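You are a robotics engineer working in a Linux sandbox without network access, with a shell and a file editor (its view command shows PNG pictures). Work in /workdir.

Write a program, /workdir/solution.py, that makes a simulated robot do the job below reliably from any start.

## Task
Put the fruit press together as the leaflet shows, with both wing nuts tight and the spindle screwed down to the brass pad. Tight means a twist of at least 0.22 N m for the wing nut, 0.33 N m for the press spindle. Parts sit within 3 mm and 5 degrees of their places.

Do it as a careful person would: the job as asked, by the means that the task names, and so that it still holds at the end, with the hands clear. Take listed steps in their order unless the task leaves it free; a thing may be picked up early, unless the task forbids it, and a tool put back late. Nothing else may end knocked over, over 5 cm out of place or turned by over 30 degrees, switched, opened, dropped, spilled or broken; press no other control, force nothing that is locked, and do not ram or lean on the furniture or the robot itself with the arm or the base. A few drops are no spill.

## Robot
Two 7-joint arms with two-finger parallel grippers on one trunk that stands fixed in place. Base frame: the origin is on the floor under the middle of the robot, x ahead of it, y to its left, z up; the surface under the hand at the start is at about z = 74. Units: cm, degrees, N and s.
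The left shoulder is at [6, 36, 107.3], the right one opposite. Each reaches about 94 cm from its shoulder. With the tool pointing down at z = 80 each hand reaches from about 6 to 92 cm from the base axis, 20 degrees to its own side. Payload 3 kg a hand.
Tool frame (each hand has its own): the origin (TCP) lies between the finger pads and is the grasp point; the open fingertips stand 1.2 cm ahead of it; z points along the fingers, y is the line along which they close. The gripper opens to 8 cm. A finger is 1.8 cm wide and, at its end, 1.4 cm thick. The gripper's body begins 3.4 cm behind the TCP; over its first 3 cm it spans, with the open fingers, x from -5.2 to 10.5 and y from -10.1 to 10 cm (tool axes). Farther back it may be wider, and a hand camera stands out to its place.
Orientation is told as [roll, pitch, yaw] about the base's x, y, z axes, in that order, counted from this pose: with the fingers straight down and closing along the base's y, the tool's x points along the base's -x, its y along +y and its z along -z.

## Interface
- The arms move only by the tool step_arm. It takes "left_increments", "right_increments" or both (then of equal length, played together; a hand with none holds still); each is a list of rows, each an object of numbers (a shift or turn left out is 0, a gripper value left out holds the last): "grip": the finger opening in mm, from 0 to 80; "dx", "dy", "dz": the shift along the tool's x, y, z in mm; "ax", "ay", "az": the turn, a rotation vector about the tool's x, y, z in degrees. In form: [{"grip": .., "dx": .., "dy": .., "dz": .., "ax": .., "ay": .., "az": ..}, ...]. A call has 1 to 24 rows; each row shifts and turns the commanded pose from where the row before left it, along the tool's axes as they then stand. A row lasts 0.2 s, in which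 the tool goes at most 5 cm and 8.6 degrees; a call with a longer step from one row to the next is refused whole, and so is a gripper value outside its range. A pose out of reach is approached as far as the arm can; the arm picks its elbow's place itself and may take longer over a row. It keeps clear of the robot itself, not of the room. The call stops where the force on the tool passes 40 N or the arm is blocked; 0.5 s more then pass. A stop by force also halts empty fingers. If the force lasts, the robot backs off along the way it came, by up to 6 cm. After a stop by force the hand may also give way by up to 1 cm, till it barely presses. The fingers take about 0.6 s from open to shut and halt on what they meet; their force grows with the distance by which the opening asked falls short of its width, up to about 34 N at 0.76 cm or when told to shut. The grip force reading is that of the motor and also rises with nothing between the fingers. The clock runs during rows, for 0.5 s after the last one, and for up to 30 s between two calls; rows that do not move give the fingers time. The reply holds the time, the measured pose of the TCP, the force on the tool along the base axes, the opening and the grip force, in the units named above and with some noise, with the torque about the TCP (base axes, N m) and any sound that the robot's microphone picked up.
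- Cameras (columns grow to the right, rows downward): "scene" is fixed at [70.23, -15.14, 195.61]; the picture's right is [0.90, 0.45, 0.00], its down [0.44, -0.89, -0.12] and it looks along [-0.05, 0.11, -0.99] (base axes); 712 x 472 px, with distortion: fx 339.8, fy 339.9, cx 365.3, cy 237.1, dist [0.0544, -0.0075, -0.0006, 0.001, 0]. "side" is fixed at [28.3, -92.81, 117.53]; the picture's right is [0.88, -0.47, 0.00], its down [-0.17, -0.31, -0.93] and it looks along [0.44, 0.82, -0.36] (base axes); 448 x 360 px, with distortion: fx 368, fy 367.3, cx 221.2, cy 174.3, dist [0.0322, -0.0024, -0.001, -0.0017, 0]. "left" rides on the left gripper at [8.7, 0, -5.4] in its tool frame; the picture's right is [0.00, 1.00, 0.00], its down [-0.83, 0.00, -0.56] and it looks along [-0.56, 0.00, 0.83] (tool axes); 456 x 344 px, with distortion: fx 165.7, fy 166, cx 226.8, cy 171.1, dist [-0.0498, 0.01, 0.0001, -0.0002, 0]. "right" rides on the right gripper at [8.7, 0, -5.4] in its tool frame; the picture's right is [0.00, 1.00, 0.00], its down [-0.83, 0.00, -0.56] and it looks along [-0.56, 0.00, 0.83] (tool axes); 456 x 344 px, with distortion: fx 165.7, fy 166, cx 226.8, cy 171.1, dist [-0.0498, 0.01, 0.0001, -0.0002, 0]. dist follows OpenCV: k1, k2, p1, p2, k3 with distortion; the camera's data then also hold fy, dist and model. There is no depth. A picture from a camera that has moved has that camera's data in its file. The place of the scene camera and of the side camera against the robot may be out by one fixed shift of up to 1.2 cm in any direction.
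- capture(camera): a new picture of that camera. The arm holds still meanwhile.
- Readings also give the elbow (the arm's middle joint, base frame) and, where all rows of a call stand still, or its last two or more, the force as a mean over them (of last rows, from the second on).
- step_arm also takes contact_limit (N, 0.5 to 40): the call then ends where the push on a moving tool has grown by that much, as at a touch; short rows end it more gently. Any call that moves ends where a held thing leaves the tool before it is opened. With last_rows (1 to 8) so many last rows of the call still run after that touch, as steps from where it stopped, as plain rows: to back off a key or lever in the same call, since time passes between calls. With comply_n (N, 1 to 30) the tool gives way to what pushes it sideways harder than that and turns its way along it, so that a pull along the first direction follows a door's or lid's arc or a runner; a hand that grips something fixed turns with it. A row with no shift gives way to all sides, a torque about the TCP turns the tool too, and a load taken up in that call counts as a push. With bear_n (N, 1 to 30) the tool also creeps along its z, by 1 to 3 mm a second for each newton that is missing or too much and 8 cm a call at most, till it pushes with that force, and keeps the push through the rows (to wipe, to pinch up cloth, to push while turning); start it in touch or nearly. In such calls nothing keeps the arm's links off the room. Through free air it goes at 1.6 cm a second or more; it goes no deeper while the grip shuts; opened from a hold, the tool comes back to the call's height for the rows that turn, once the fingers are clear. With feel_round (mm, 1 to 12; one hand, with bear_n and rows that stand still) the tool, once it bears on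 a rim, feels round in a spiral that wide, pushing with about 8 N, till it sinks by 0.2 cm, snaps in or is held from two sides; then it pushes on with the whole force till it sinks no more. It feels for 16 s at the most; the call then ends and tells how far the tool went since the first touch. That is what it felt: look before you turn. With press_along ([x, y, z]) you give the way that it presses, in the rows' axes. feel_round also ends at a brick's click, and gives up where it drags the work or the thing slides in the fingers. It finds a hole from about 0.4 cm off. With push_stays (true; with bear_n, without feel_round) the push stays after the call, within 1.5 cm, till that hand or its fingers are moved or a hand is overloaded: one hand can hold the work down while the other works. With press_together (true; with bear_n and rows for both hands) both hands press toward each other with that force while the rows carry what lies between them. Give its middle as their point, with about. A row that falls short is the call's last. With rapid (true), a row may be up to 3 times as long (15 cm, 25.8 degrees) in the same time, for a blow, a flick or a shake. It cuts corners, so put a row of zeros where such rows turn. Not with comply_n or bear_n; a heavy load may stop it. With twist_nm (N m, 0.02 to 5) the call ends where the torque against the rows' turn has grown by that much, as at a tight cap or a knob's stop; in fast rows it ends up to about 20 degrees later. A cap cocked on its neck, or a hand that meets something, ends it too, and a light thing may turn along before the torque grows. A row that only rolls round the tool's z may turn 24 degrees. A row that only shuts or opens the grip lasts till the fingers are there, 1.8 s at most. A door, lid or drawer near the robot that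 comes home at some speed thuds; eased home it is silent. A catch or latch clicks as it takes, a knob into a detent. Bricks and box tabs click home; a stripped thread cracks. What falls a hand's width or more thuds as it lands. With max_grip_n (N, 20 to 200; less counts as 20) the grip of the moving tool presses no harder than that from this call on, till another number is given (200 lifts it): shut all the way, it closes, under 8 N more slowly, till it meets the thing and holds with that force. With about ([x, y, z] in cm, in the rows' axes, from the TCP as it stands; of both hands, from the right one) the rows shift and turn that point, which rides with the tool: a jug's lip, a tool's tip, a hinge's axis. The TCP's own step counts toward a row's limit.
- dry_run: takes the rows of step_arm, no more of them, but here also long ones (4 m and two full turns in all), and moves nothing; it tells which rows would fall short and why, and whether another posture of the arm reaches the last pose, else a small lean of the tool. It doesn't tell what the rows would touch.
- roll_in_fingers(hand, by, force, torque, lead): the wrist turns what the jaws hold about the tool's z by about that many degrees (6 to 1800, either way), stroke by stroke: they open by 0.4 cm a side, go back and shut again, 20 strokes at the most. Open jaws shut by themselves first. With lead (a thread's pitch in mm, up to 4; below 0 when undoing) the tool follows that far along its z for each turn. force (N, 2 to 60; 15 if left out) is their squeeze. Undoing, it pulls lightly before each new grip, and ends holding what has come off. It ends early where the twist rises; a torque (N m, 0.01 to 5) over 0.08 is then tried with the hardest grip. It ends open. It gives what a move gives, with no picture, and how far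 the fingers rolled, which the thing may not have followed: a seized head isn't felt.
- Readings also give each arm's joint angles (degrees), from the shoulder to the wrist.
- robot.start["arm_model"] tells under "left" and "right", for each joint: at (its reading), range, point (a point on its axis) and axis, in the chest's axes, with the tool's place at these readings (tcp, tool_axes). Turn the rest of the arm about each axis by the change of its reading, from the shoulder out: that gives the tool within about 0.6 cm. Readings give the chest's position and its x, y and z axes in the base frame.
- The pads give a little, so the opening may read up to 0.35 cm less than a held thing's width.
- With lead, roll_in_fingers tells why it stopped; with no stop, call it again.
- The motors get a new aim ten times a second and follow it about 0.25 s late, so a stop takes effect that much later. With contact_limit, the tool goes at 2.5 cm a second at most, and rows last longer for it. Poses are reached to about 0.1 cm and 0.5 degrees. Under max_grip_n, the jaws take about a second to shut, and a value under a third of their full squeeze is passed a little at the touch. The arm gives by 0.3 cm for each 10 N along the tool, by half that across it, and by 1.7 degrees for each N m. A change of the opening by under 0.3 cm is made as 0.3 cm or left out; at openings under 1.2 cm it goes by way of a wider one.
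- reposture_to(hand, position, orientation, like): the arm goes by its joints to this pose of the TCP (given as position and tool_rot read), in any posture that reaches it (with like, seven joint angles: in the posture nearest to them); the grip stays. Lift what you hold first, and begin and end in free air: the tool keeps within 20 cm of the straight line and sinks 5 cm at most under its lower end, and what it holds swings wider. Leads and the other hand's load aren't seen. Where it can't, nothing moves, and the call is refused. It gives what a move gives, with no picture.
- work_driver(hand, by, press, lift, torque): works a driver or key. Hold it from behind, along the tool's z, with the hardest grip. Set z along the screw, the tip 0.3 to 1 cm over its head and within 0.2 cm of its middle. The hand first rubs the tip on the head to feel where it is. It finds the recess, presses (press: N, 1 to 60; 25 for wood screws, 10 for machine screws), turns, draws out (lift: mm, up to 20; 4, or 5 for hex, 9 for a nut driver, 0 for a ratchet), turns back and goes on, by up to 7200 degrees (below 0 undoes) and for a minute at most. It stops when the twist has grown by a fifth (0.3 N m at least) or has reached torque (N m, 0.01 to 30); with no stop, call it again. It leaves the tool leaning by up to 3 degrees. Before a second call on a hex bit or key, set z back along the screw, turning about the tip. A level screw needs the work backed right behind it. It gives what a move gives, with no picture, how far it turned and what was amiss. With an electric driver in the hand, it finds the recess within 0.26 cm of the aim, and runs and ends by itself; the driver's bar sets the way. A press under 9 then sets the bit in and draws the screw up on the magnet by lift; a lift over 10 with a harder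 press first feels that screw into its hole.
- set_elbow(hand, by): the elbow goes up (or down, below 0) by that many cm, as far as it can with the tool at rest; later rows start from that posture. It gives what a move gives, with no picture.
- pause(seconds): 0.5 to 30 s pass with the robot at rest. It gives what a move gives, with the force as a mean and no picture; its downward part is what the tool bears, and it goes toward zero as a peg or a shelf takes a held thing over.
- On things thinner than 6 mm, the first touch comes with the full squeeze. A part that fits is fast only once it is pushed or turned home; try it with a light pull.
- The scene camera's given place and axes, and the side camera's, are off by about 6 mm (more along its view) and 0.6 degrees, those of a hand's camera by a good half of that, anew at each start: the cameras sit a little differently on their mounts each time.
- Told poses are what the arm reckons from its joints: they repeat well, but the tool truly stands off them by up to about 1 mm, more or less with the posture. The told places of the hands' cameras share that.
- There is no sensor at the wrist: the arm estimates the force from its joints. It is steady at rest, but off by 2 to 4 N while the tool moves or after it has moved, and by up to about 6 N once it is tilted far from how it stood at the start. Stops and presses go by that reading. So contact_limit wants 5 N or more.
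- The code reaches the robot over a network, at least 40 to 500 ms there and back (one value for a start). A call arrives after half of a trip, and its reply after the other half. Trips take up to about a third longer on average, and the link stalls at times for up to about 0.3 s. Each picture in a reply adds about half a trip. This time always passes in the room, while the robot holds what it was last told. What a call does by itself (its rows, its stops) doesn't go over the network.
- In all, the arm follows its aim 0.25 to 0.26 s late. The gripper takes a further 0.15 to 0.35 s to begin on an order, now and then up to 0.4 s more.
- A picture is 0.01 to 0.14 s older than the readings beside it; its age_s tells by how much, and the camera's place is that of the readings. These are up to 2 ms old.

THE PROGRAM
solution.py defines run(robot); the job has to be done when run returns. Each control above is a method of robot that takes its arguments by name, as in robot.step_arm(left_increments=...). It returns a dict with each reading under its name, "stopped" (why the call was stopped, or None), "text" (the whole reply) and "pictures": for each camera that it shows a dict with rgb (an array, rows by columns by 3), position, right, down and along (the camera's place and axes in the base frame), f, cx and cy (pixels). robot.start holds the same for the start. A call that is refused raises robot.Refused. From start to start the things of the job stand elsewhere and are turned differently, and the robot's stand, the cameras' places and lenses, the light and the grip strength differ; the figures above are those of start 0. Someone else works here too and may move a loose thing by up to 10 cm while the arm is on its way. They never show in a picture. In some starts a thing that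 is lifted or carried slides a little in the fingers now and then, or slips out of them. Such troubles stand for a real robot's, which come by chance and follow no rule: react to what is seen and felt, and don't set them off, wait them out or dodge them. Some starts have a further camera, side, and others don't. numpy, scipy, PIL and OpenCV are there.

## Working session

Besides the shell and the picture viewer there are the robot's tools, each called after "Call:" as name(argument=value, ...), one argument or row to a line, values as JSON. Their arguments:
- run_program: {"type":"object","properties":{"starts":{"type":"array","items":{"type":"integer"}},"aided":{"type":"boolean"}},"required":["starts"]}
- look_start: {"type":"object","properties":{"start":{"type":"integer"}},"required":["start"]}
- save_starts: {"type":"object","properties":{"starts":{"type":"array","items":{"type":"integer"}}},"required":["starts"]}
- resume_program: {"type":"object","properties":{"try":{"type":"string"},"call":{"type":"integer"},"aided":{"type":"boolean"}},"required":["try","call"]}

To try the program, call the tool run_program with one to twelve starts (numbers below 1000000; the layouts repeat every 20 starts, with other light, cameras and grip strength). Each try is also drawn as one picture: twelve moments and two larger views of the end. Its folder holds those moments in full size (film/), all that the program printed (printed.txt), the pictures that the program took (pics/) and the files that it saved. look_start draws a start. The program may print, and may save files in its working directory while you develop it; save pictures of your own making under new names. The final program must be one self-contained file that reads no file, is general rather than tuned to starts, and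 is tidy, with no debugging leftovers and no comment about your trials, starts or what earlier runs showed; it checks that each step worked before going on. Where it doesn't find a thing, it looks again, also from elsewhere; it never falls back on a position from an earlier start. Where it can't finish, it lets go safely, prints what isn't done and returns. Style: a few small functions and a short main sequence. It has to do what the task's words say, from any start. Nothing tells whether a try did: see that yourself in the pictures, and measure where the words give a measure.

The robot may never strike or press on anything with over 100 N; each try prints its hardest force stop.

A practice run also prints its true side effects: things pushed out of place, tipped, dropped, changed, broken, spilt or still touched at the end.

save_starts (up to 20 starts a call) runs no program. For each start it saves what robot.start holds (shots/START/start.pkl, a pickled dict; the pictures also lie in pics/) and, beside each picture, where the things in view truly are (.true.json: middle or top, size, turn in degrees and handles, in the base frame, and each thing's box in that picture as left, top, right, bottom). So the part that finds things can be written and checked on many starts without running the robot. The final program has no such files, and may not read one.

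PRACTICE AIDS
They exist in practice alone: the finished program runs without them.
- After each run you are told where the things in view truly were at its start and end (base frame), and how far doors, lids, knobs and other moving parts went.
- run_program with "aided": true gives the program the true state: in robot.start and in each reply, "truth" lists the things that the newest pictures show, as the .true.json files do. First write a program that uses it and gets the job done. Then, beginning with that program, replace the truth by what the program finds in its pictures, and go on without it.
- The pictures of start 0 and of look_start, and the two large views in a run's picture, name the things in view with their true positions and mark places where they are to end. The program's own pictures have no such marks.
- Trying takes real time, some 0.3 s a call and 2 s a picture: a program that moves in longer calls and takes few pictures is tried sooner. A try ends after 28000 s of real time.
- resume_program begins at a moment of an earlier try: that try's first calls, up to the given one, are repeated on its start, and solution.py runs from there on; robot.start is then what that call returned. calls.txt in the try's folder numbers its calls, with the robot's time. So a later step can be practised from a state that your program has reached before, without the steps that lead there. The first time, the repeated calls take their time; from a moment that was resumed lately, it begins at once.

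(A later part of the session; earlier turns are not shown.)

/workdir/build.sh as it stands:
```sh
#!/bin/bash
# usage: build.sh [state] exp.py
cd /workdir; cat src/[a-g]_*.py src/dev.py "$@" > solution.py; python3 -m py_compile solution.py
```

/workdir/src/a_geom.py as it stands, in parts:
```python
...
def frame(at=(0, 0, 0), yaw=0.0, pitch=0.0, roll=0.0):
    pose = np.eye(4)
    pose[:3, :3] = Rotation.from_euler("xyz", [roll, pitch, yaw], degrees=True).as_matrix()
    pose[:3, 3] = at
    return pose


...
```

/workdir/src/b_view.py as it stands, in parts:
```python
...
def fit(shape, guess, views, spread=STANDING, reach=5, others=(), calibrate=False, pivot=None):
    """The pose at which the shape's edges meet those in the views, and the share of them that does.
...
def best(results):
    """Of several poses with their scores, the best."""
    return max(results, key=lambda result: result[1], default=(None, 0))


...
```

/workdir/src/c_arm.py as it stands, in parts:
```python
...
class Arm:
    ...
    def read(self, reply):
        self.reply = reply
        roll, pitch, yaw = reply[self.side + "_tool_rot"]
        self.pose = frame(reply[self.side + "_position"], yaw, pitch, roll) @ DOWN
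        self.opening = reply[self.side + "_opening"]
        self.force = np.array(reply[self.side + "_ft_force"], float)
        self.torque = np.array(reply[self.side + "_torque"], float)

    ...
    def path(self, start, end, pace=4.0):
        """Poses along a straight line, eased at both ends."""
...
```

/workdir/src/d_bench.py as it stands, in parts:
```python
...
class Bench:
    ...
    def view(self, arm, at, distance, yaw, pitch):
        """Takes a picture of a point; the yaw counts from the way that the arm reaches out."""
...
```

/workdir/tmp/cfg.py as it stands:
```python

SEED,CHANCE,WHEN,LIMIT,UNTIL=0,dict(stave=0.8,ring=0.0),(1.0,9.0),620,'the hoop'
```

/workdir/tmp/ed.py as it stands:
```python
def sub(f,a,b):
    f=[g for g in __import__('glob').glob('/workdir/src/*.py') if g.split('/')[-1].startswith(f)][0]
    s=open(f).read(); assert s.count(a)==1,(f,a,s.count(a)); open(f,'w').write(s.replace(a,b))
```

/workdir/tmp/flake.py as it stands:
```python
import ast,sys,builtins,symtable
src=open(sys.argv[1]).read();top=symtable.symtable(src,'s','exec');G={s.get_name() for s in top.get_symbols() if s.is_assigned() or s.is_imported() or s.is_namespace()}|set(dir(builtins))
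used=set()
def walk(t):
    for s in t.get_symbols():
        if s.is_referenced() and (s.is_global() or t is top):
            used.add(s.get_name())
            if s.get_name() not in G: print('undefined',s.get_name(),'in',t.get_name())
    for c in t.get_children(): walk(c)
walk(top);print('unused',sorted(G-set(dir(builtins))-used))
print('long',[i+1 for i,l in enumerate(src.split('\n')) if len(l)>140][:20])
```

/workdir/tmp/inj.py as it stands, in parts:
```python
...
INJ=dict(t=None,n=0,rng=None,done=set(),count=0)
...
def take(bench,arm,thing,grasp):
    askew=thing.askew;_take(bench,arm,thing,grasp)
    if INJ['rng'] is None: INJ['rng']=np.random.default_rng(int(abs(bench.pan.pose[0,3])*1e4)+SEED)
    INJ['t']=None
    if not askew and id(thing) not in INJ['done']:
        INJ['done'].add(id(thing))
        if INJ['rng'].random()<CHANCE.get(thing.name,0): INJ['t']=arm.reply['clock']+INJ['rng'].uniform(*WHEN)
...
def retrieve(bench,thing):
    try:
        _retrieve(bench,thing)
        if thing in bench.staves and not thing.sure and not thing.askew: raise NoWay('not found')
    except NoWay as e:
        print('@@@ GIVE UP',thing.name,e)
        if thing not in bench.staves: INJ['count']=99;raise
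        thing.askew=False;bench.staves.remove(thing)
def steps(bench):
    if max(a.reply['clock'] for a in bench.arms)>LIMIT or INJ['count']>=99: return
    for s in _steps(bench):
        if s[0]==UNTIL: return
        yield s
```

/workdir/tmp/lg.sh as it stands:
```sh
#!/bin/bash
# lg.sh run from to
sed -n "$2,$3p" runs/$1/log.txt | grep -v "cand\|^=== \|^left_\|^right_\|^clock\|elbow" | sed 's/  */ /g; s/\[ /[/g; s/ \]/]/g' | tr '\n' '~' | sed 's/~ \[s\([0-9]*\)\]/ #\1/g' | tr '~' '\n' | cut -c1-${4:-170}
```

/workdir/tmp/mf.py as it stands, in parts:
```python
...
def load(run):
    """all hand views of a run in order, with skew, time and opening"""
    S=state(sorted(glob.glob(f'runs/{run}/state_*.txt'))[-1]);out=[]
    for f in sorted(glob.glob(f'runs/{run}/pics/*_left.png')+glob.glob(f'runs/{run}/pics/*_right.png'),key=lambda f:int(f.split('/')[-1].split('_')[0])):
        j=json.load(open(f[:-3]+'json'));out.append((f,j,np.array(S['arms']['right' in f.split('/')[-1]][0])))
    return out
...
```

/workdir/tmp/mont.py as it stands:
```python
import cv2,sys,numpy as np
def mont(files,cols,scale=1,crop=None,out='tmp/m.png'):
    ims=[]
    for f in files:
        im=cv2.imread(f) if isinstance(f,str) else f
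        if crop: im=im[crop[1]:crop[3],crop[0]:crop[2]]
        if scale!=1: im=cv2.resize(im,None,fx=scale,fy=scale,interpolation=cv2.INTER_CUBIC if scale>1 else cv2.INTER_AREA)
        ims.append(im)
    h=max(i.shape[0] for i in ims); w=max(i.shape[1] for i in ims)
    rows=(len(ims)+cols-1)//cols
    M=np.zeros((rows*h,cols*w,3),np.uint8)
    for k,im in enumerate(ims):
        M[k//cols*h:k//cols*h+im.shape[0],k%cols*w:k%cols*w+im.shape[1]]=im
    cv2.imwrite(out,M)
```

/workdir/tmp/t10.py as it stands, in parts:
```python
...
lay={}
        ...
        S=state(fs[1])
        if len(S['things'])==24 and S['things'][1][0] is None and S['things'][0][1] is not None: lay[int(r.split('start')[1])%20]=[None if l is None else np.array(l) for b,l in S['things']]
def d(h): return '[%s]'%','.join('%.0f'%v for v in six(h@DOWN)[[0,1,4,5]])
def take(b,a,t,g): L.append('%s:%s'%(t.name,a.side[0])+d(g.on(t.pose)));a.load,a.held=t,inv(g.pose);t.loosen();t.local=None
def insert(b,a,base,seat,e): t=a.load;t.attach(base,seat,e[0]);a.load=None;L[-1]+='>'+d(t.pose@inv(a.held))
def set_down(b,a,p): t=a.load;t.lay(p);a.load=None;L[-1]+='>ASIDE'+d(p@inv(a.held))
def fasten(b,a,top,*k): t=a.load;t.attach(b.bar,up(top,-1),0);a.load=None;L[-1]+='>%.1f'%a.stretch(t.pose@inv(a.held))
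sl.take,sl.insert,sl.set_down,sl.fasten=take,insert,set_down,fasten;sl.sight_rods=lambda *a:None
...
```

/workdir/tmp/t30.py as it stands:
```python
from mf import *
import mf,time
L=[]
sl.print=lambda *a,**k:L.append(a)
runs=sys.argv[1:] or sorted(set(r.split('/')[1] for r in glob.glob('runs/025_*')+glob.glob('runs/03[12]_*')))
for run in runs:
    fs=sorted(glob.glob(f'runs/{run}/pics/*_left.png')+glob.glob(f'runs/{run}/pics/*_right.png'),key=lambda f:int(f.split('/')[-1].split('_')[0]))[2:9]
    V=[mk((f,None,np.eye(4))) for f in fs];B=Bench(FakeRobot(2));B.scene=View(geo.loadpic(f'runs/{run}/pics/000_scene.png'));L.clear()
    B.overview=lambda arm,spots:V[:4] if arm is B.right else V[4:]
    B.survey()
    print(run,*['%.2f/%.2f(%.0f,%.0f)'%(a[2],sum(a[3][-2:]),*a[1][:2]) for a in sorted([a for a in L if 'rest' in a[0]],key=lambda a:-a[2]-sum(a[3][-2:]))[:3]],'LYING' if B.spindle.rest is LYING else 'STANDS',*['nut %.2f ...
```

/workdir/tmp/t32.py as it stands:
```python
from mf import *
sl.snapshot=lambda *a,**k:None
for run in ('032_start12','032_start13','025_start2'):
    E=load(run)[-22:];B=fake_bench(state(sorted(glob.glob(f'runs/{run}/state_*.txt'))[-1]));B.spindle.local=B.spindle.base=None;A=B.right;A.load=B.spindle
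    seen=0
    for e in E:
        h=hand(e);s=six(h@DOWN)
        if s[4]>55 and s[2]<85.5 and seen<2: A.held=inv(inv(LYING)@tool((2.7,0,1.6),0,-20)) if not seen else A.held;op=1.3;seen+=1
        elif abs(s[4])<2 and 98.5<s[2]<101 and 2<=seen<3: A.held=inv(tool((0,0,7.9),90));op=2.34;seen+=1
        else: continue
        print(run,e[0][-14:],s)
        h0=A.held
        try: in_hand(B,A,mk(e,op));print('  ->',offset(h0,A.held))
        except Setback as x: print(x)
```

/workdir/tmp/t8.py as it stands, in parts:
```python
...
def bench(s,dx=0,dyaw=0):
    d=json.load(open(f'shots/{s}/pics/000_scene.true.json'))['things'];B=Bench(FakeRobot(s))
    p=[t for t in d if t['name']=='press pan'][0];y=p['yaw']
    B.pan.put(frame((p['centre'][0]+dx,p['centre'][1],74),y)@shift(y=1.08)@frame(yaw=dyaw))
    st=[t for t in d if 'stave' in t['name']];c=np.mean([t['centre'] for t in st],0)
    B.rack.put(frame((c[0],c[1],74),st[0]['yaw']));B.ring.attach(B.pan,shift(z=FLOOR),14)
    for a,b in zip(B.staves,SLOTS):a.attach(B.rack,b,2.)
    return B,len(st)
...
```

```bash
cd /workdir && python3 - <<'E'
import sys;sys.path.insert(0,'tmp')
from ed import sub
sub('e_','''        pose, support = best(fit(shape, view.hand @ arm.held @ frame(yaw=yaw), [view], (0, 0, 0, 0, 0, 3), 5, others) for yaw in (0, 4, -4))
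''','''        rolls = [view.hand @ arm.held @ frame(yaw=yaw) for yaw in (0, 4, -4)]
        pose, support = best(fit(shape, roll, [view], (0.08, 0.08, 0.08, 0, 0, 3), 6, others) for roll in rolls)
''')
E
./build.sh; python3 tmp/t32.py | grep -v "^  held\|slid"; sed -i 's/^def fasten(b,a,top,\*k): t=a.load;/def fasten(b,a,t,g,top,*k): fetch(b,a,t,g,b.bar,turns(top,45));/' tmp/t10.py; python3 - <<'E'
s=open('/workdir/tmp/t10.py').read()
s=s.replace("lay[int(r.split('start')[1])%20]=[None if l is None else np.array(l) for b,l in S['things']]","lay[int(r.split('start')[1])%20]=[None if l is None else np.array(l) for b,l in (S['things'] if np.ndim(S.get('top'))==2 else S['things'][:7]+S['things'][8:6:-1]+S['things'][9:])]")
s=s.replace("def d(h)","lay[14][8]=frame((36,-45,74),65+90);lay[15][8]=frame((50,-25,74),0)\ndef d(h)")
open('/workdir/tmp/t10.py','w').write(s)
E
python3 tmp/t30.py 032_start14 032_start15 2>&1 | tail -5
```

```text
032_start12 /873_right.png [ 51.62 -42.14  85.34   1.04  64.6   30.41]
  rolled 5.47980550491119 0.69
  -> [-0.18 -0.02  0.04  0.   -0.03  5.49]
032_start12 /876_right.png [ 46.19 -45.21  83.93   1.05  64.74  30.9 ]
  rolled 0.039202706061507386 0.71
  -> [ 0.01  0.01  0.01  0.04 -0.04  0.04]
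032_start12 /905_right.png [  63.38   -5.23   99.6     0.32    0.39 -146.87]
  rolled 0.6772882097760039 0.3
  -> [ 0.04 -0.24 -1.38 -1.12 -0.03 -0.48]
032_start13 1242_right.png [ 56.46 -42.05  85.36   0.51  64.82  32.29]
  rolled -4.464269522573189 0.64
  -> [ 0.07  0.02 -0.12  0.01 -0.09 -4.47]
032_start13 1245_right.png [ 51.21 -45.28  83.91   0.56  64.82  32.33]
  rolled -0.048923376791955415 0.72
  -> [ 0.01  0.01  0.01  0.02 -0.03 -0.05]
032_start13 1275_right.png [  70.85   -3.61   99.2    -0.03    0.01 -148.76]
  rolled 0.1614693511156398 0.71
  -> [ 0.01  0.09  0.05 -0.11 -0.    0.17]
025_start2 /842_right.png [ 41.47 -37.15  85.39  -0.17  64.89  29.91]
  rolled 1.0645612347880897 0.62
  -> [ 0.06  0.02 -0.05 -0.   -0.04  1.06]
025_start2 /845_right.png [ 36.08 -40.24  83.97   0.08  64.94  31.42]
  rolled 0.019128444971025567 0.72
  -> [ 0.01  0.01  0.01  0.03 -0.05  0.02]
025_start2 /872_right.png [  51.94   -0.94   99.19   -0.2    -0.29 -137.24]
  rolled 0.2507466366713988 0.72
  -> [-0.02 -0.01 -0.01 -0.09 -0.    0.26]
  File "<string>", line 922, in park
  File "<string>", line 712, in go
  File "<string>", line 708, in move
  File "<string>", line 634, in send
AttributeError: 'FakeRobot' object has no attribute 'step_arm'
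```

```bash
cd /workdir && sed -i 's/^L=\[\]$/L=[];Bench.find=lambda s,t:None/' tmp/t30.py && sed -i "s/'LYING' if/six(B.spindle.pose),'LYING' if/" tmp/t30.py && python3 tmp/t30.py 032_start14 032_start15 2>&1 | tail -5
```

```text
032_start14 0.71/0.81(36,-45) 0.51/0.94(42,44) 0.81/0.47(29,30) [ 35.67 -45.    74.     0.     0.    60.  ] STANDS nut 0.99(32,-9) nut 0.92(56,-36)
032_start15 0.97/1.84(50,-25) 0.48/0.92(28,-5) 0.56/0.83(28,-13) [ 50.33 -24.67  74.     0.     0.     0.  ] STANDS nut 1.10(32,-12) nut 1.03(44,-55)
```

```bash
cd /workdir && sed -i 's/frame((36,-45,74),65+90)/frame((35.67,-45,74),60)/' tmp/t10.py && time python3 tmp/t10.py 14 15 12 13 0 2>&1 | cut -c1-700
```

```text
14 ring:l[65,43,0,-110]>[60,8,0,-70] hoop:r[63,-25,0,60]>[60,5,0,80] ram:r[66,-38,0,45]>[54,6,0,50] pad:r[35,-17,0,75]>[54,6,0,80] bar:r[44,-20,0,95]>[54,6,0,95] nut:r[56,-36,0,-45]>-21.2 nut:r[32,-9,0,150]>-10.5 spindle:r[36,-45,0,-30]>-15.5 12s
15 ring:l[65,31,0,-90]>[56,-2,0,-73] hoop:r[65,-31,0,45]>[56,-5,0,77] ram:r[61,-42,0,45]>[50,-4,0,47] pad:r[66,-51,0,30]>[50,-4,0,77] bar:r[44,-33,0,85]>[50,-4,0,92] nut:r[44,-55,0,55]>-30.5 nut:r[32,-12,0,0]>-20.2 spindle:r[50,-25,0,90]>-25.0 12s
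12 ring:l[61,18,0,-65]>[58,-8,0,-62] hoop:r[73,-32,0,45]>[69,-7,0,73] ram:r[72,-47,0,30]>[64,-5,0,43] pad:r[50,-37,0,45]>[64,-5,0,73] bar:r[49,-29,0,10]>[64,-5,0,88] nut:r[46,-17,0,5]>-19.2 nut:r[43,-12,0,70]>-10.1 spindle:r[55,-53,5,10]>ASIDE[49,-29,5,30] spindle:r[50,-28,-20,-150]>[46,-45,65,30] spindle:r[46,-46,0,120]>-14.4 16s
13 ring:l[67,27,0,-95]>[66,-7,0,-57] hoop:r[70,-25,0,60]>[65,-2,0,78] ram:r[78,-43,0,45]>[71,-4,0,48] pad:r[47,-52,0,45]>[71,-4,0,78] bar:r[57,-29,0,85]>[71,-4,0,93] nut:r[47,-31,0,15]>-11.2 nut:r[52,-9,0,90]>-3.9 spindle:r[62,-48,-20,145]>[50,-45,65,30] spindle:r[50,-46,0,120]>-7.4 9s
0 ring:l[81,38,0,-35]>[68,0,0,-78] hoop:r[82,-27,0,90]>[68,3,0,72] ram:r[79,-49,0,30]>[74,1,0,42] pad:r[59,-14,0,60]>[74,1,0,72] bar:r[69,-26,0,90]>[74,1,0,87] nut:r[65,-20,0,100]>-7.3 nut:l[60,-19,0,-175]>-7.4 spindle:r[56,-47,0,30]>ASIDE[76,-50,0,30] spindle:r[76,-46,-20,120]>[61,-40,65,45] spindle:r[60,-40,0,-45]>-2.3 12s
real	1m1.294s
user	1m1.393s
sys	0m0.060s
```

```bash
cd /workdir && python3 - <<'E'
s=open('tmp/inj.py').read()
s=s.replace("if not askew and id(thing) not in INJ['done']:\n        INJ['done'].add(id(thing))","if not askew and (id(thing),grasp.width) not in INJ['done']:\n        INJ['done'].add((id(thing),grasp.width))")
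s=s.replace("        if s[0]==UNTIL: return\n","        if s[0]==UNTIL: return\n        if s[0] in SKIP: continue\n")
s=s.replace("        if thing not in bench.staves: INJ['count']=99;raise\n","        if thing not in bench.staves:\n            INJ['gave']=INJ.get('gave',0)+1\n            if INJ['gave']>1: INJ['count']=99\n            raise\n")
s+='''_screw=screw_down
def screw_down(arm,*a): return True if arm.load.name=='nut' and SKIP else _screw(arm,*a)
'''
open('tmp/inj.py','w').write(s)
open('tmp/cfg.py','w').write("\nSEED,CHANCE,WHEN,LIMIT,UNTIL,SKIP=0,dict(ring=0.6,ram=0.8,pad=0.9,bar=0.6,nut=0.8,spindle=0.7),(0.0,3.5),1700,None,('the staves','the hoop')\n")
E
./build.sh tmp/inj.py tmp/cfg.py && python3 tmp/flake.py solution.py
```

```text
undefined STATE in restore
unused ['ROD', 'lit', 'radii', 'restore', 'run', 'save', 'time', 'x']
long [1027, 1092, 1191, 1267, 1735, 1773, 1774, 1776, 1793, 1796, 1801, 1802, 1807, 1812]
```

Call:
run_program(
  starts=[14,15,17,19],
  aided=true,
)

```text
start 14: the program ran to its end; ended at 1720 s after 1153 calls; force stops 0; side effects: none; picture: runs/033_start14/film.png
truly, at the start (base frame, cm): press pan middle [53.3, 6.0, 82.9], turned -85.0 degrees; socket ring middle [59.6, 46.0, 75.0], turned 56.0 degrees; oak stave middle [34.0, 49.2, 79.6], turned -92.0 degrees; oak stave middle [33.9, 44.6, 79.6], turned -92.0 degrees; oak stave middle [33.7, 40.0, 79.6], turned -92.0 degrees; oak stave middle [33.6, 35.4, 79.6], turned -92.0 degrees; oak stave middle [33.5, 30.8, 79.6], turned -92.0 degrees; oak stave middle [33.3, 26.2, 79.6], turned -92.0 degrees; oak stave middle [40.0, 49.0, 79.6], turned -92.0 degrees; oak stave middle [39.8, 44.4, 79.6], turned -92.0 degrees; oak stave middle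 [39.7, 39.8, 79.6], turned -92.0 degrees; oak stave middle [39.6, 35.2, 79.6], turned -92.0 degrees; oak stave middle [39.5, 30.6, 79.6], turned -92.0 degrees; oak stave middle [39.3, 26.0, 79.6], turned -92.0 degrees; top hoop middle [57.9, -21.7, 74.7], turned -115.0 degrees; beech ram middle [66.8, -38.4, 79.4], turned -92.0 degrees
truly, at the end (base frame, cm): press pan middle [53.3, 6.0, 82.9], turned -85.0 degrees; socket ring middle [54.4, 6.0, 78.0], turned 95.0 degrees; oak stave middle [34.0, 49.2, 79.6], turned -92.0 degrees; oak stave middle [33.9, 44.6, 79.6], turned -92.0 degrees; oak stave middle [33.7, 40.0, 79.6], turned -92.0 degrees; oak stave middle [33.6, 35.4, 79.6], turned -92.0 degrees; oak stave middle [33.5, 30.8, 79.6], turned -92.0 degrees; oak stave middle [33.3, 26.2, 79.6], turned -92.0 degrees; oak stave middle [40.0, 49.0, 79.6], turned -92.0 degrees; oak stave middle [39.8, 44.4, 79.6], turned -92.0 degrees; oak stave middle [39.7, 39.8, 79.6], turned -92.0 degrees; oak stave middle [39.6, 35.2, 79.6], turned -92.0 degrees; oak stave middle [39.5, 30.6, 79.6], turned -92.0 degrees; oak stave middle [39.3, 26.0, 79.6], turned -92.0 degrees; top hoop middle [57.9, -21.7, 74.7], turned -115.0 degrees; beech ram middle [54.3, 6.0, 82.4], turned -68.0 degrees
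Setback with the survey of the table: the spindle is not to be seen in its place.
Setback with picking up the spindle: the left hand did not arrive (out of reach).
Setback with the ring: the ring has slipped out of the fingers.
Setback with the ram: the ram has slipped out of the fingers.
Setback with the pad: the pad has slipped out of the fingers.
Setback with the bar: the bar has slipped out of the fingers.
Setback with the wing nuts: the nut has slipped out of the fingers.
Setback with the wing nuts: no way to move the nut.
Setback with the wing nuts: the pan is not to be seen in its place.
Setback with the wing nuts: the pan is not to be seen in its place.
Setback with the wing nuts: the pan is not to be seen in its place.
Setback with the wing nuts: the pan is not to be seen in its place.
The press is together.

start 15: the program ran to its end; ended at 1718 s after 1293 calls; force stops 0; side effects: none; picture: runs/033_start15/film.png
truly, at the start (base frame, cm): press pan middle [48.7, -3.6, 82.9], turned -88.0 degrees; socket ring middle [58.5, 31.3, 75.0], turned -105.0 degrees; oak stave middle [37.6, 39.5, 79.6], turned -93.0 degrees; oak stave middle [37.3, 34.9, 79.6], turned -93.0 degrees; oak stave middle [37.1, 30.3, 79.6], turned -93.0 degrees; oak stave middle [36.9, 25.7, 79.6], turned -93.0 degrees; oak stave middle [36.6, 21.1, 79.6], turned -93.0 degrees; oak stave middle [36.4, 16.5, 79.6], turned -93.0 degrees; oak stave middle [43.6, 39.2, 79.6], turned -93.0 degrees; oak stave middle [43.3, 34.6, 79.6], turned -93.0 degrees; oak stave middle [43.1, 30.0, 79.6], turned -93.0 degrees; oak stave middle [42.9, 25.4, 79.6], turned -93.0 degrees; oak stave middle [42.6, 20.8, 79.6], turned -93.0 degrees; oak stave middle [42.4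, 16.2, 79.6], turned -93.0 degrees; top hoop middle [60.4, -26.5, 74.7], turned -1.0 degrees; beech ram middle [60.7, -42.1, 79.4], turned -99.0 degrees
truly, at the end (base frame, cm): press pan middle [48.7, -3.6, 82.9], turned -88.0 degrees; socket ring middle [50.0, -3.6, 78.0], turned -88.0 degrees; oak stave middle [37.6, 39.5, 79.6], turned -93.0 degrees; oak stave middle [37.3, 34.9, 79.6], turned -93.0 degrees; oak stave middle [37.1, 30.3, 79.6], turned -93.0 degrees; oak stave middle [36.9, 25.7, 79.6], turned -93.0 degrees; oak stave middle [36.6, 21.1, 79.6], turned -93.0 degrees; oak stave middle [36.4, 16.5, 79.6], turned -93.0 degrees; oak stave middle [43.6, 39.2, 79.6], turned -93.0 degrees; oak stave middle [43.3, 34.6, 79.6], turned -93.0 degrees; oak stave middle [43.1, 30.0, 79.6], turned -93.0 degrees; oak stave middle [42.9, 25.4, 79.6], turned -93.0 degrees; oak stave middle [42.6, 20.8, 79.6], turned -93.0 degrees; oak stave middle [42.4, 16.2, 79.6], turned -93.0 degrees; top hoop middle [60.4, -26.5, 74.7], turned -1.0 degrees; beech ram middle [49.9, -3.6, 82.4], turned -81.0 degrees
Setback with the ring: the ring has slipped out of the fingers.
Setback with the ram: the ram has slipped out of the fingers.
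Setback with the pad: the pad has slipped out of the fingers.
Setback with the bar: the bar has slipped out of the fingers.
@@@ GIVE UP bar no way to pick up the fallen bar
Setback with picking up the bar: no way to pick up the fallen bar.
Setback with the bar: the pan is not to be seen in its place.
Setback with the bar: the pan is not to be seen in its place.
Setback with the bar: the pan is not to be seen in its place.
Setback with the bar: the pan is not to be seen in its place.
Setback with the bar: the pan is not to be seen in its place.
Setback with the bar: the pan is not to be seen in its place.
Setback with the bar: the pan is not to be seen in its place.
Setback with the bar: the pan is not to be seen in its place.
The press is together.

start 17: the program ran to its end; ended at 1761 s after 1265 calls; force stops 2, the hardest at 50 N; side effects: none; picture: runs/033_start17/film.png
truly, at the start (base frame, cm): press pan middle [63.0, -4.0, 82.9], turned -75.0 degrees; socket ring middle [63.9, 30.1, 75.0], turned 94.0 degrees; oak stave middle [41.5, 41.8, 79.6], turned -86.0 degrees; oak stave middle [41.8, 37.3, 79.6], turned -86.0 degrees; oak stave middle [42.2, 32.7, 79.6], turned -86.0 degrees; oak stave middle [42.5, 28.1, 79.6], turned -86.0 degrees; oak stave middle [42.9, 23.5, 79.6], turned -86.0 degrees; oak stave middle [43.2, 18.9, 79.6], turned -86.0 degrees; oak stave middle [47.4, 42.3, 79.6], turned -86.0 degrees; oak stave middle [47.8, 37.7, 79.6], turned -86.0 degrees; oak stave middle [48.1, 33.1, 79.6], turned -86.0 degrees; oak stave middle [48.5, 28.6, 79.6], turned -86.0 degrees; oak stave middle [48.9, 24.0, 79.6], turned -86.0 degrees; oak stave middle [49.2, 19.4, 79.6], turned -86.0 degrees; top hoop middle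 [72.2, -29.2, 74.7], turned 179.0 degrees; beech ram middle [76.0, -46.8, 79.4], turned 2.0 degrees
truly, at the end (base frame, cm): press pan middle [63.0, -4.0, 82.9], turned -75.0 degrees; socket ring middle [64.1, -3.7, 78.0], turned 104.0 degrees; oak stave middle [41.5, 41.8, 79.6], turned -86.0 degrees; oak stave middle [41.8, 37.3, 79.6], turned -86.0 degrees; oak stave middle [42.2, 32.7, 79.6], turned -86.0 degrees; oak stave middle [42.5, 28.1, 79.6], turned -86.0 degrees; oak stave middle [42.9, 23.5, 79.6], turned -86.0 degrees; oak stave middle [43.2, 18.9, 79.6], turned -86.0 degrees; oak stave middle [47.4, 42.3, 79.6], turned -86.0 degrees; oak stave middle [47.8, 37.7, 79.6], turned -86.0 degrees; oak stave middle [48.1, 33.1, 79.6], turned -86.0 degrees; oak stave middle [48.5, 28.6, 79.6], turned -86.0 degrees; oak stave middle [48.9, 24.0, 79.6], turned -86.0 degrees; oak stave middle [49.2, 19.4, 79.6], turned -86.0 degrees; top hoop middle [72.2, -29.2, 74.7], turned 179.0 degrees; beech ram middle [64.2, -3.7, 82.4], turned -68.0 degrees
Setback with the ring: the ring has slipped out of the fingers.
Setback with the ram: the ram has slipped out of the fingers.
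Setback with picking up the ram: the right hand did not arrive (out of reach).
Setback with picking up the ram: the right hand did not arrive (stopped in row 3 (right hand): the force on the tool passed its limit at 40 N (the readings are from after the stop); the commanded pose is now the measured one).
Setback with picking up the ram: the right hand did not arrive (out of reach).
Setback with the pad: the pad has slipped out of the fingers.
Setback with the wing nuts: the nut has slipped out of the fingers.
Setback with the wing nuts: the pan is not to be seen in its place.
Setback with the wing nuts: the pan is not to be seen in its place.
Setback with the wing nuts: the pan is not to be seen in its place.
Setback with the wing nuts: the pan is not to be seen in its place.
Setback with the wing nuts: the pan is not to be seen in its place.
Setback with the wing nuts: the pan is not to be seen in its place.
Setback with the wing nuts: the pan is not to be seen in its place.
The press is together.

start 19: the program ran to its end; ended at 604 s after 303 calls; force stops 0; side effects: none; picture: runs/033_start19/film.png
truly, at the start (base frame, cm): press pan middle [51.3, -3.1, 82.9], turned -82.0 degrees; socket ring middle [64.7, 29.4, 75.0], turned 69.0 degrees; oak stave middle [43.4, 41.9, 79.6], turned -102.0 degrees; oak stave middle [42.5, 37.4, 79.6], turned -102.0 degrees; oak stave middle [41.6, 32.9, 79.6], turned -102.0 degrees; oak stave middle [40.6, 28.4, 79.6], turned -102.0 degrees; oak stave middle [39.7, 23.9, 79.6], turned -102.0 degrees; oak stave middle [38.7, 19.4, 79.6], turned -102.0 degrees; oak stave middle [49.3, 40.6, 79.6], turned -102.0 degrees; oak stave middle [48.4, 36.1, 79.6], turned -102.0 degrees; oak stave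 middle [47.4, 31.6, 79.6], turned -102.0 degrees; oak stave middle [46.5, 27.1, 79.6], turned -102.0 degrees; oak stave middle [45.6, 22.6, 79.6], turned -102.0 degrees; oak stave middle [44.6, 18.1, 79.6], turned -102.0 degrees; top hoop middle [67.2, -28.5, 74.7], turned -93.0 degrees; beech ram middle [66.4, -51.3, 79.4], turned 88.0 degrees
truly, at the end (base frame, cm): press pan middle [51.3, -3.1, 82.9], turned -82.0 degrees; socket ring middle [52.4, -2.8, 78.0], turned 98.0 degrees; oak stave middle [43.4, 41.9, 79.6], turned -102.0 degrees; oak stave middle [42.5, 37.4, 79.6], turned -102.0 degrees; oak stave middle [41.6, 32.9, 79.6], turned -102.0 degrees; oak stave middle [40.6, 28.4, 79.6], turned -102.0 degrees; oak stave middle [39.7, 23.9, 79.6], turned -102.0 degrees; oak stave middle [38.7, 19.4, 79.6], turned -102.0 degrees; oak stave middle [49.3, 40.6, 79.6], turned -102.0 degrees; oak stave middle [48.4, 36.1, 79.6], turned -102.0 degrees; oak stave middle [47.4, 31.6, 79.6], turned -102.0 degrees; oak stave middle [46.5, 27.1, 79.6], turned -102.0 degrees; oak stave middle [45.6, 22.6, 79.6], turned -102.0 degrees; oak stave middle [44.6, 18.1, 79.6], turned -102.0 degrees; top hoop middle [67.2, -28.5, 74.7], turned -93.0 degrees; beech ram middle [52.3, -2.9, 82.4], turned 129.0 degrees
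Setback with the ram: the ram has slipped out of the fingers.
Setback with the pad: the pad has slipped out of the fingers.
@@@ GIVE UP pad no way to pick up the fallen pad
Setback with picking up the pad: no way to pick up the fallen pad.
@@@ GIVE UP pad no way to pick up the fallen pad
Setback with picking up the pad: no way to pick up the fallen pad.
The press is together.
```

```bash
cd /workdir; tmp/lg.sh 033_start14 1 140 170 | head -90
```

```text
##### survey
spot pan [54. 5.33 74. 0. 0. 0.] 0.93
spot ring [59.67 45.33 74. 0. 0. 55.] 0.92
spot rack [36.33 37. 74. 0. 0. 90.] 0.86
spot hoop [57.67 -22. 74. 0. 0. 0.] 0.95
spot bar [44. -19.67 74. 0. 0. 95.] 0.89
spot ram [66. -38.33 74. 0. 0. 0.] 0.94
spot pad [35.33 -17. 74. 0. 0. 0.] 0.98
spot block [36.33 -40.67 74. 0. 0. 0.] 0.88
spot leaflet [69.67 4.33 74. 0. 0. 6.] 0.5
 rest [25. 33. 74. 0. 0. -35.] 0.61 [0. 0.21 0.33]
 rest [26.67 -44.67 74. 0. 0. 0.] 0.58 [0. 0.35 0.38]
 rest [26.67 -24.33 74. 0. 0. 175.] 0.51 [0. 0.31 0.35]
 rest [33.67 -45. 74. 0. 0. -120.] 0.5 [0. 0.19 0.24]
 rest [28.67 30.33 74. 0. 0. 0.] 0.82 [0. 0.19 0.21]
 rest [35.67 -45. 74. 0. 0. 60.] 0.72 [0. 0.36 0.39]
 rest [28.67 -8. 74. 0. 0. 0.] 0.71 [0. 0.15 0.32]
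 rest [42.67 39.67 74. 0. 0. 0.] 0.71 [0. 0.53 0.59]
spot spindle [42.67 39.67 74. 0. 0. 0.] 0.71
spot nut [32. -8.67 74. 0. 0. 145.] 1.0
spot nut [56. -36.33 74. 0. 0. 135.] 0.94
 rest [61.67 48.67 74. 0. 0. 180.] 0.64 [0.42 0.51]
 rest [53. 40. 74. 0. 0. -15.] 0.61 [0.26 0.38]
 rest [51.67 48. 74. 0. 0. -80.] 0.59 [0.26 0.35]
 rest [62. 42.33 74. 0. 0. 180.] 0.53 [0.32 0.4]
 rest [43. 20.67 74. 0. 0. 110.] 0.69 [0.08 0.26]
 rest [49.67 41.33 74. 0. 0. 5.] 0.62 [0.16 0.3]
 rest [49. 25. 74. 0. 0. 95.] 0.46 [0.03 0.08]
 rest [27. 49.67 74. 0. 0. 0.] 0.27 []
spot spindle [54.15 48.67 74.59 0. -84.8 180.] 0.64
 rest [65. 56.33 74. 0. 0. -90.] 0.42 [0.16 0.21]
 rest [67.67 42.67 74. 0. 0. -145.] 0.41 [0.26 0.28]
 rest [55. 52.33 74. 0. 0. 0.] 0.36 []
 rest [62.67 37.33 74. 0. 0. 55.] 0.35 []
 rest [70.67 60.67 74. 0. 0. 90.] 0.77 [0. 0.32]
 rest [61.33 62. 74. 0. 0. 90.] 0.75 [0.19 0.22]
 rest [65.67 66.33 74. 0. 0. 95.] 0.64 [0.05 0.26]
 rest [56.67 47.67 74. 0. 0. 140.] 0.6 [0.22 0.23]
spot spindle [70.67 60.67 74. 0. 0. 90.] 0.77
 rest [27. -7. 74. 0. 0. -5.] 0.59 [0. 0.32]
 rest [53. 40. 74. 0. 0. 0.] 0.53 [0.45 0.46]
 rest [67. 58.33 74. 0. 0. 90.] 0.47 [0.2 0.27]
 rest [26.67 10.33 74. 0. 0. 180.] 0.47 [0.34 0.35]
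 rest [28.67 7.67 74. 0. 0. 0.] 0.81 [0.12 0.27]
 rest [65.33 24.33 74. 0. 0. 95.] 0.79 [0.26 0.33]
 rest [60.67 43. 74. 0. 0. 150.] 0.68 [0.22 0.26]
 rest [72. 64. 74. 0. 0. 95.] 0.65 [0. 0.11]
spot spindle [60.52 40. 74.59 0. -84.8 0.] 0.53
 rest [42.33 29.67 74. 0. 0. 0.] 0.6 [0.16 0.17]
 rest [42.67 41.33 74. 0. 0. 0.] 0.53 [0.13 0.17]
 rest [61. 49. 74. 0. 0. -45.] 0.47 [0.2 0.34]
 rest [53. 40. 74. 0. 0. 0.] 0.45 [0.25 0.38]
 rest [45.33 57. 74. 0. 0. 90.] 0.93 [0. 0.23]
 rest [65.33 57. 74. 0. 0. 90.] 0.84 [0. 0.25]
 rest [59.67 43. 74. 0. 0. 160.] 0.67 [0.08 0.16]
 rest [54.33 25.67 74. 0. 0. 90.] 0.43 [0.1 0.12]
spot spindle [45.33 57. 74. 0. 0. 90.] 0.93
 rest [63. 43.33 74. 0. 0. 180.] 0.6 [0.18 0.22]
 rest [53. 40. 74. 0. 0. 0.] 0.53 [0.26 0.29]
 rest [52.67 50. 74. 0. 0. -85.] 0.5 [0.2 0.21]
 rest [62.33 53.33 74. 0. 0. -150.] 0.49 [0.26 0.36]
 rest [58. 64. 74. 0. 0. 100.] 0.73 [0.22 0.23]
 rest [38.67 71. 74. 0. 0. 90.] 0.6 [0.22 0.33]
 rest [56. 46.33 74. 0. 0. 130.] 0.54 [0.18 0.22]
 rest [47.33 43.67 74. 0. 0. 5.] 0.51 [0. 0.14]
spot spindle [38.67 71. 74. 0. 0. 90.] 0.6
 rest [26.67 -7.33 74. 0. 0. -5.] 0.53 [0. 0. 0.31]
 rest [26.67 10.33 74. 0. 0. 180.] 0.47 [0. 0.29 0.38]
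 rest [27. 19. 74. 0. 0. 175.] 0.46 [0. 0.29 0.43]
 rest [27. 3.33 74. 0. 0. 180.] 0.43 [0. 0.27 0.44]
 rest [28.67 7.67 74. 0. 0. 0.] 0.8 [0. 0.13 0.4]
 rest [42.67 39. 74. 0. 0. 0.] 0.62 [0. 0.55 0.58]
 rest [42.67 33. 74. 0. 0. 175.] 0.57 [0. 0.39 0.5]
 rest [30. -5.33 74. 0. 0. 175.] 0.56 [0. 0. 0.19]
spot spindle [42.67 39. 74. 0. 0. 0.] 0.62
 rest [61.67 48.67 74. 0. 0. 180.] 0.68 [0.39 0.55]
 rest [51.33 47.33 74. 0. 0. -70.] 0.65 [0.28 0.33]
 rest [53. 40. 74. 0. 0. 0.] 0.62 [0.33 0.4]
 rest [62. 42.33 74. 0. 0. 180.] 0.57 [0.28 0.32]
 rest [49.67 44.67 74. 0. 0. 105.] 0.67 [0.14 0.28]
 rest [42.33 20. 74. 0. 0. 115.] 0.65 [0.2 0.36]
 rest [51.67 39. 74. 0. 0. 100.] 0.48 [0.24 0.27]
 rest [49. 24.67 74. 0. 0. 95.] 0.46 [0.03 0.12]
spot spindle [54.15 48.67 74.59 0. -84.8 180.] 0.68
 rest [67.67 42.67 74. 0. 0. -145.] 0.42 [0.21 0.3]
 rest [65.33 56.33 74. 0. 0. -95.] 0.4 [0.14 0.14]
 rest [55. 52.33 74. 0. 0. 0.] 0.37 []
 rest [62.67 37.33 74. 0. 0. 55.] 0.34 []
 rest [70.67 60.67 74. 0. 0. 90.] 0.78 [0. 0.31]
 rest [61.33 62. 74. 0. 0. 85.] 0.75 [0.22 0.24]
```

```bash
cd /workdir && grep -v "  rest \|cand" runs/033_start14/log.txt > tmp/o.txt; grep -n "#####\|Setback\|search\|lies\|unwind" tmp/o.txt | sed 's/  */ /g' | cut -c1-200 | head -90; python3 -c "
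import sys;sys.path.insert(0,'tmp')
from mont import *
import cv2
a=cv2.imread('runs/033_start14/pics/006_right.png')[10:130,190:310];s=cv2.imread('runs/033_start14/pics/000_side.png');c=cv2.imread('runs/033_start14/pics/000_scene.png')
mont([cv2.resize(a,None,fx=3,fy=3),s,c[100:460,50:500]],3,1,None,'tmp/a.png')"
```

```text
1:##### survey
40:Setback with the survey of the table: the spindle is not to be seen in its place.
42:##### calibrate
48:##### calibrate
55:##### retrieve
58: search 0 0.14 [ 56.42 42.58 74.83 30.48 -74.86 77.78]
61: search 1 0.35 [ 57.52 47.77 80.06 138.06 20.54 -22.35]
64: search 2 0.54 [ 57.38 75.26 77.2 28.95 -44.62 101.88]
66: search 3 0.44 [ 66.35 82.32 75.25 6. 80.52 -85.66]
69: search 4 0.53 [ 35.33 75.62 77.04 14.99 -40.17 97.88]
75: search 5 0.49 [ 48.11 80.24 78.29 178.81 28.11 -90.25]
92:Setback with picking up the spindle: the left hand did not arrive (out of reach).
94:##### retrieve
97: search 6 0.6 [ 39.2 80.42 78.58 166.86 -6.7 80.96]
99: search 7 0.43 [ 48.83 80.06 78.49 177.02 10.98 -85.57]
102: search 8 0.67 [27.78 72.4 78.26 -3.87 4.05 84.81]
106: search 9 0.42 [ 38.66 73.71 78.04 176.36 3.94 101.64]
109: search 10 0.39 [ 32.28 41.17 86.96 -55.86 37.96 26.64]
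111:##### seat_ring
126:Setback with the ring: the ring has slipped out of the fingers.
128:##### retrieve
132: search 11 1.27 [ 59.76 45.72 75.08 -0.02 0.15 -123.6 ]
135: search 12 1.3 [ 59.76 45.73 75.08 -0.05 0.11 -123.64]
137:##### seat_ring
171:##### seat_ram
182:Setback with the ram: the ram has slipped out of the fingers.
184:##### retrieve
188: search 13 1.14 [ 70.71 -36.29 79.23 -0.18 0. -164.91]
191: search 14 1.16 [ 70.71 -36.28 79.27 0.16 -0. 27.9 ]
193:##### seat_ram
225:##### seat_pad
235:Setback with the pad: the pad has slipped out of the fingers.
237:##### retrieve
241: search 15 1.03 [ 40.98 -15.76 74.5 0.74 -1.92 -0.01]
245: search 16 1.13 [ 41.03 -15.73 74.64 0.83 -1.91 -0.01]
247:##### seat_pad
272:##### seat_bar
285:Setback with the bar: the bar has slipped out of the fingers.
287:##### retrieve
291: search 17 1.22 [ 44.21 -19.46 74.63 -178.92 -0.18 94.08]
293: search 18 1.19 [ 44.22 -19.46 74.7 -0.68 -0.19 94.13]
295:##### seat_bar
327:##### fasten_nut
336:Setback with the wing nuts: the nut has slipped out of the fingers.
338:##### retrieve
340: search 19 0.81 [ 56.39 -30.06 74.85 1.15 -3.4 28.44]
342: search 20 0.85 [ 56.37 -30.06 74.9 -0.91 0.12 27.56]
344:##### fasten_nut
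353:Setback with the wing nuts: no way to move the nut.
355:##### fasten_nut
375:Setback with the wing nuts: the pan is not to be seen in its place.
377:##### fasten_nut
397:Setback with the wing nuts: the pan is not to be seen in its place.
399:##### fasten_nut
417:Setback with the wing nuts: the pan is not to be seen in its place.
419:##### fasten_nut
437:Setback with the wing nuts: the pan is not to be seen in its place.
```

View /workdir/tmp/a.png

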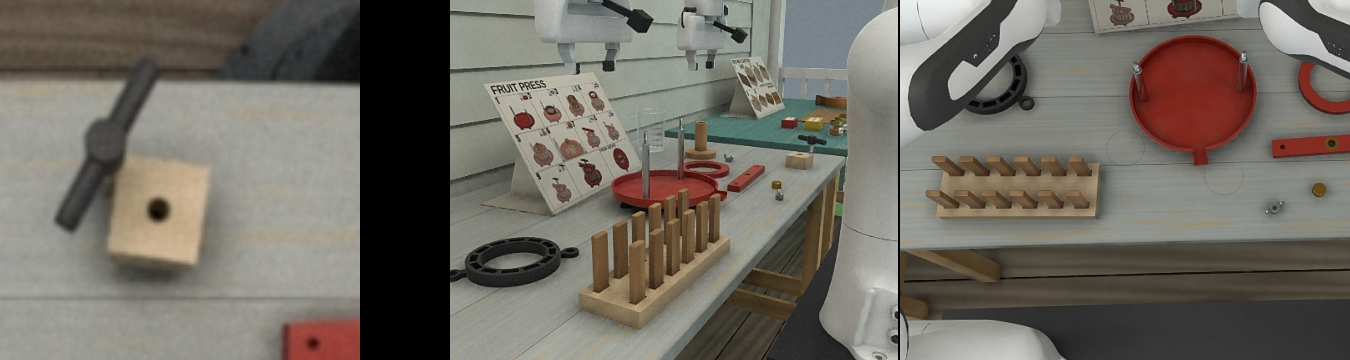

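```bash
cd /workdir; ls; ls runs | tail -20; wc -l src/*.py; cat build.sh
```

```text
__pycache__
build.sh
pics
runs
shots
solution.py
src
src_025
src_031
src_032
start0
tmp
027_start30
027_start31
028_start0
028_start3
028_start4
028_start5
029_start5
030_start5
031_start40
031_start47
031_start49
031_start51
032_start12
032_start13
032_start14
032_start15
033_start14
033_start15
033_start17
033_start19
  276 src/a_geom.py
  142 src/b_view.py
  108 src/b_wplan.py
   68 src/b_xcloud.py
  154 src/c_arm.py
  396 src/d_bench.py
   58 src/dev.py
  326 src/e_hands.py
   93 src/f_screw.py
  196 src/g_job.py
 1817 total
#!/bin/bash
# usage: build.sh [state] exp.py
cd /workdir; cat src/[a-g]_*.py src/dev.py "$@" > solution.py; python3 -m py_compile solution.py
```

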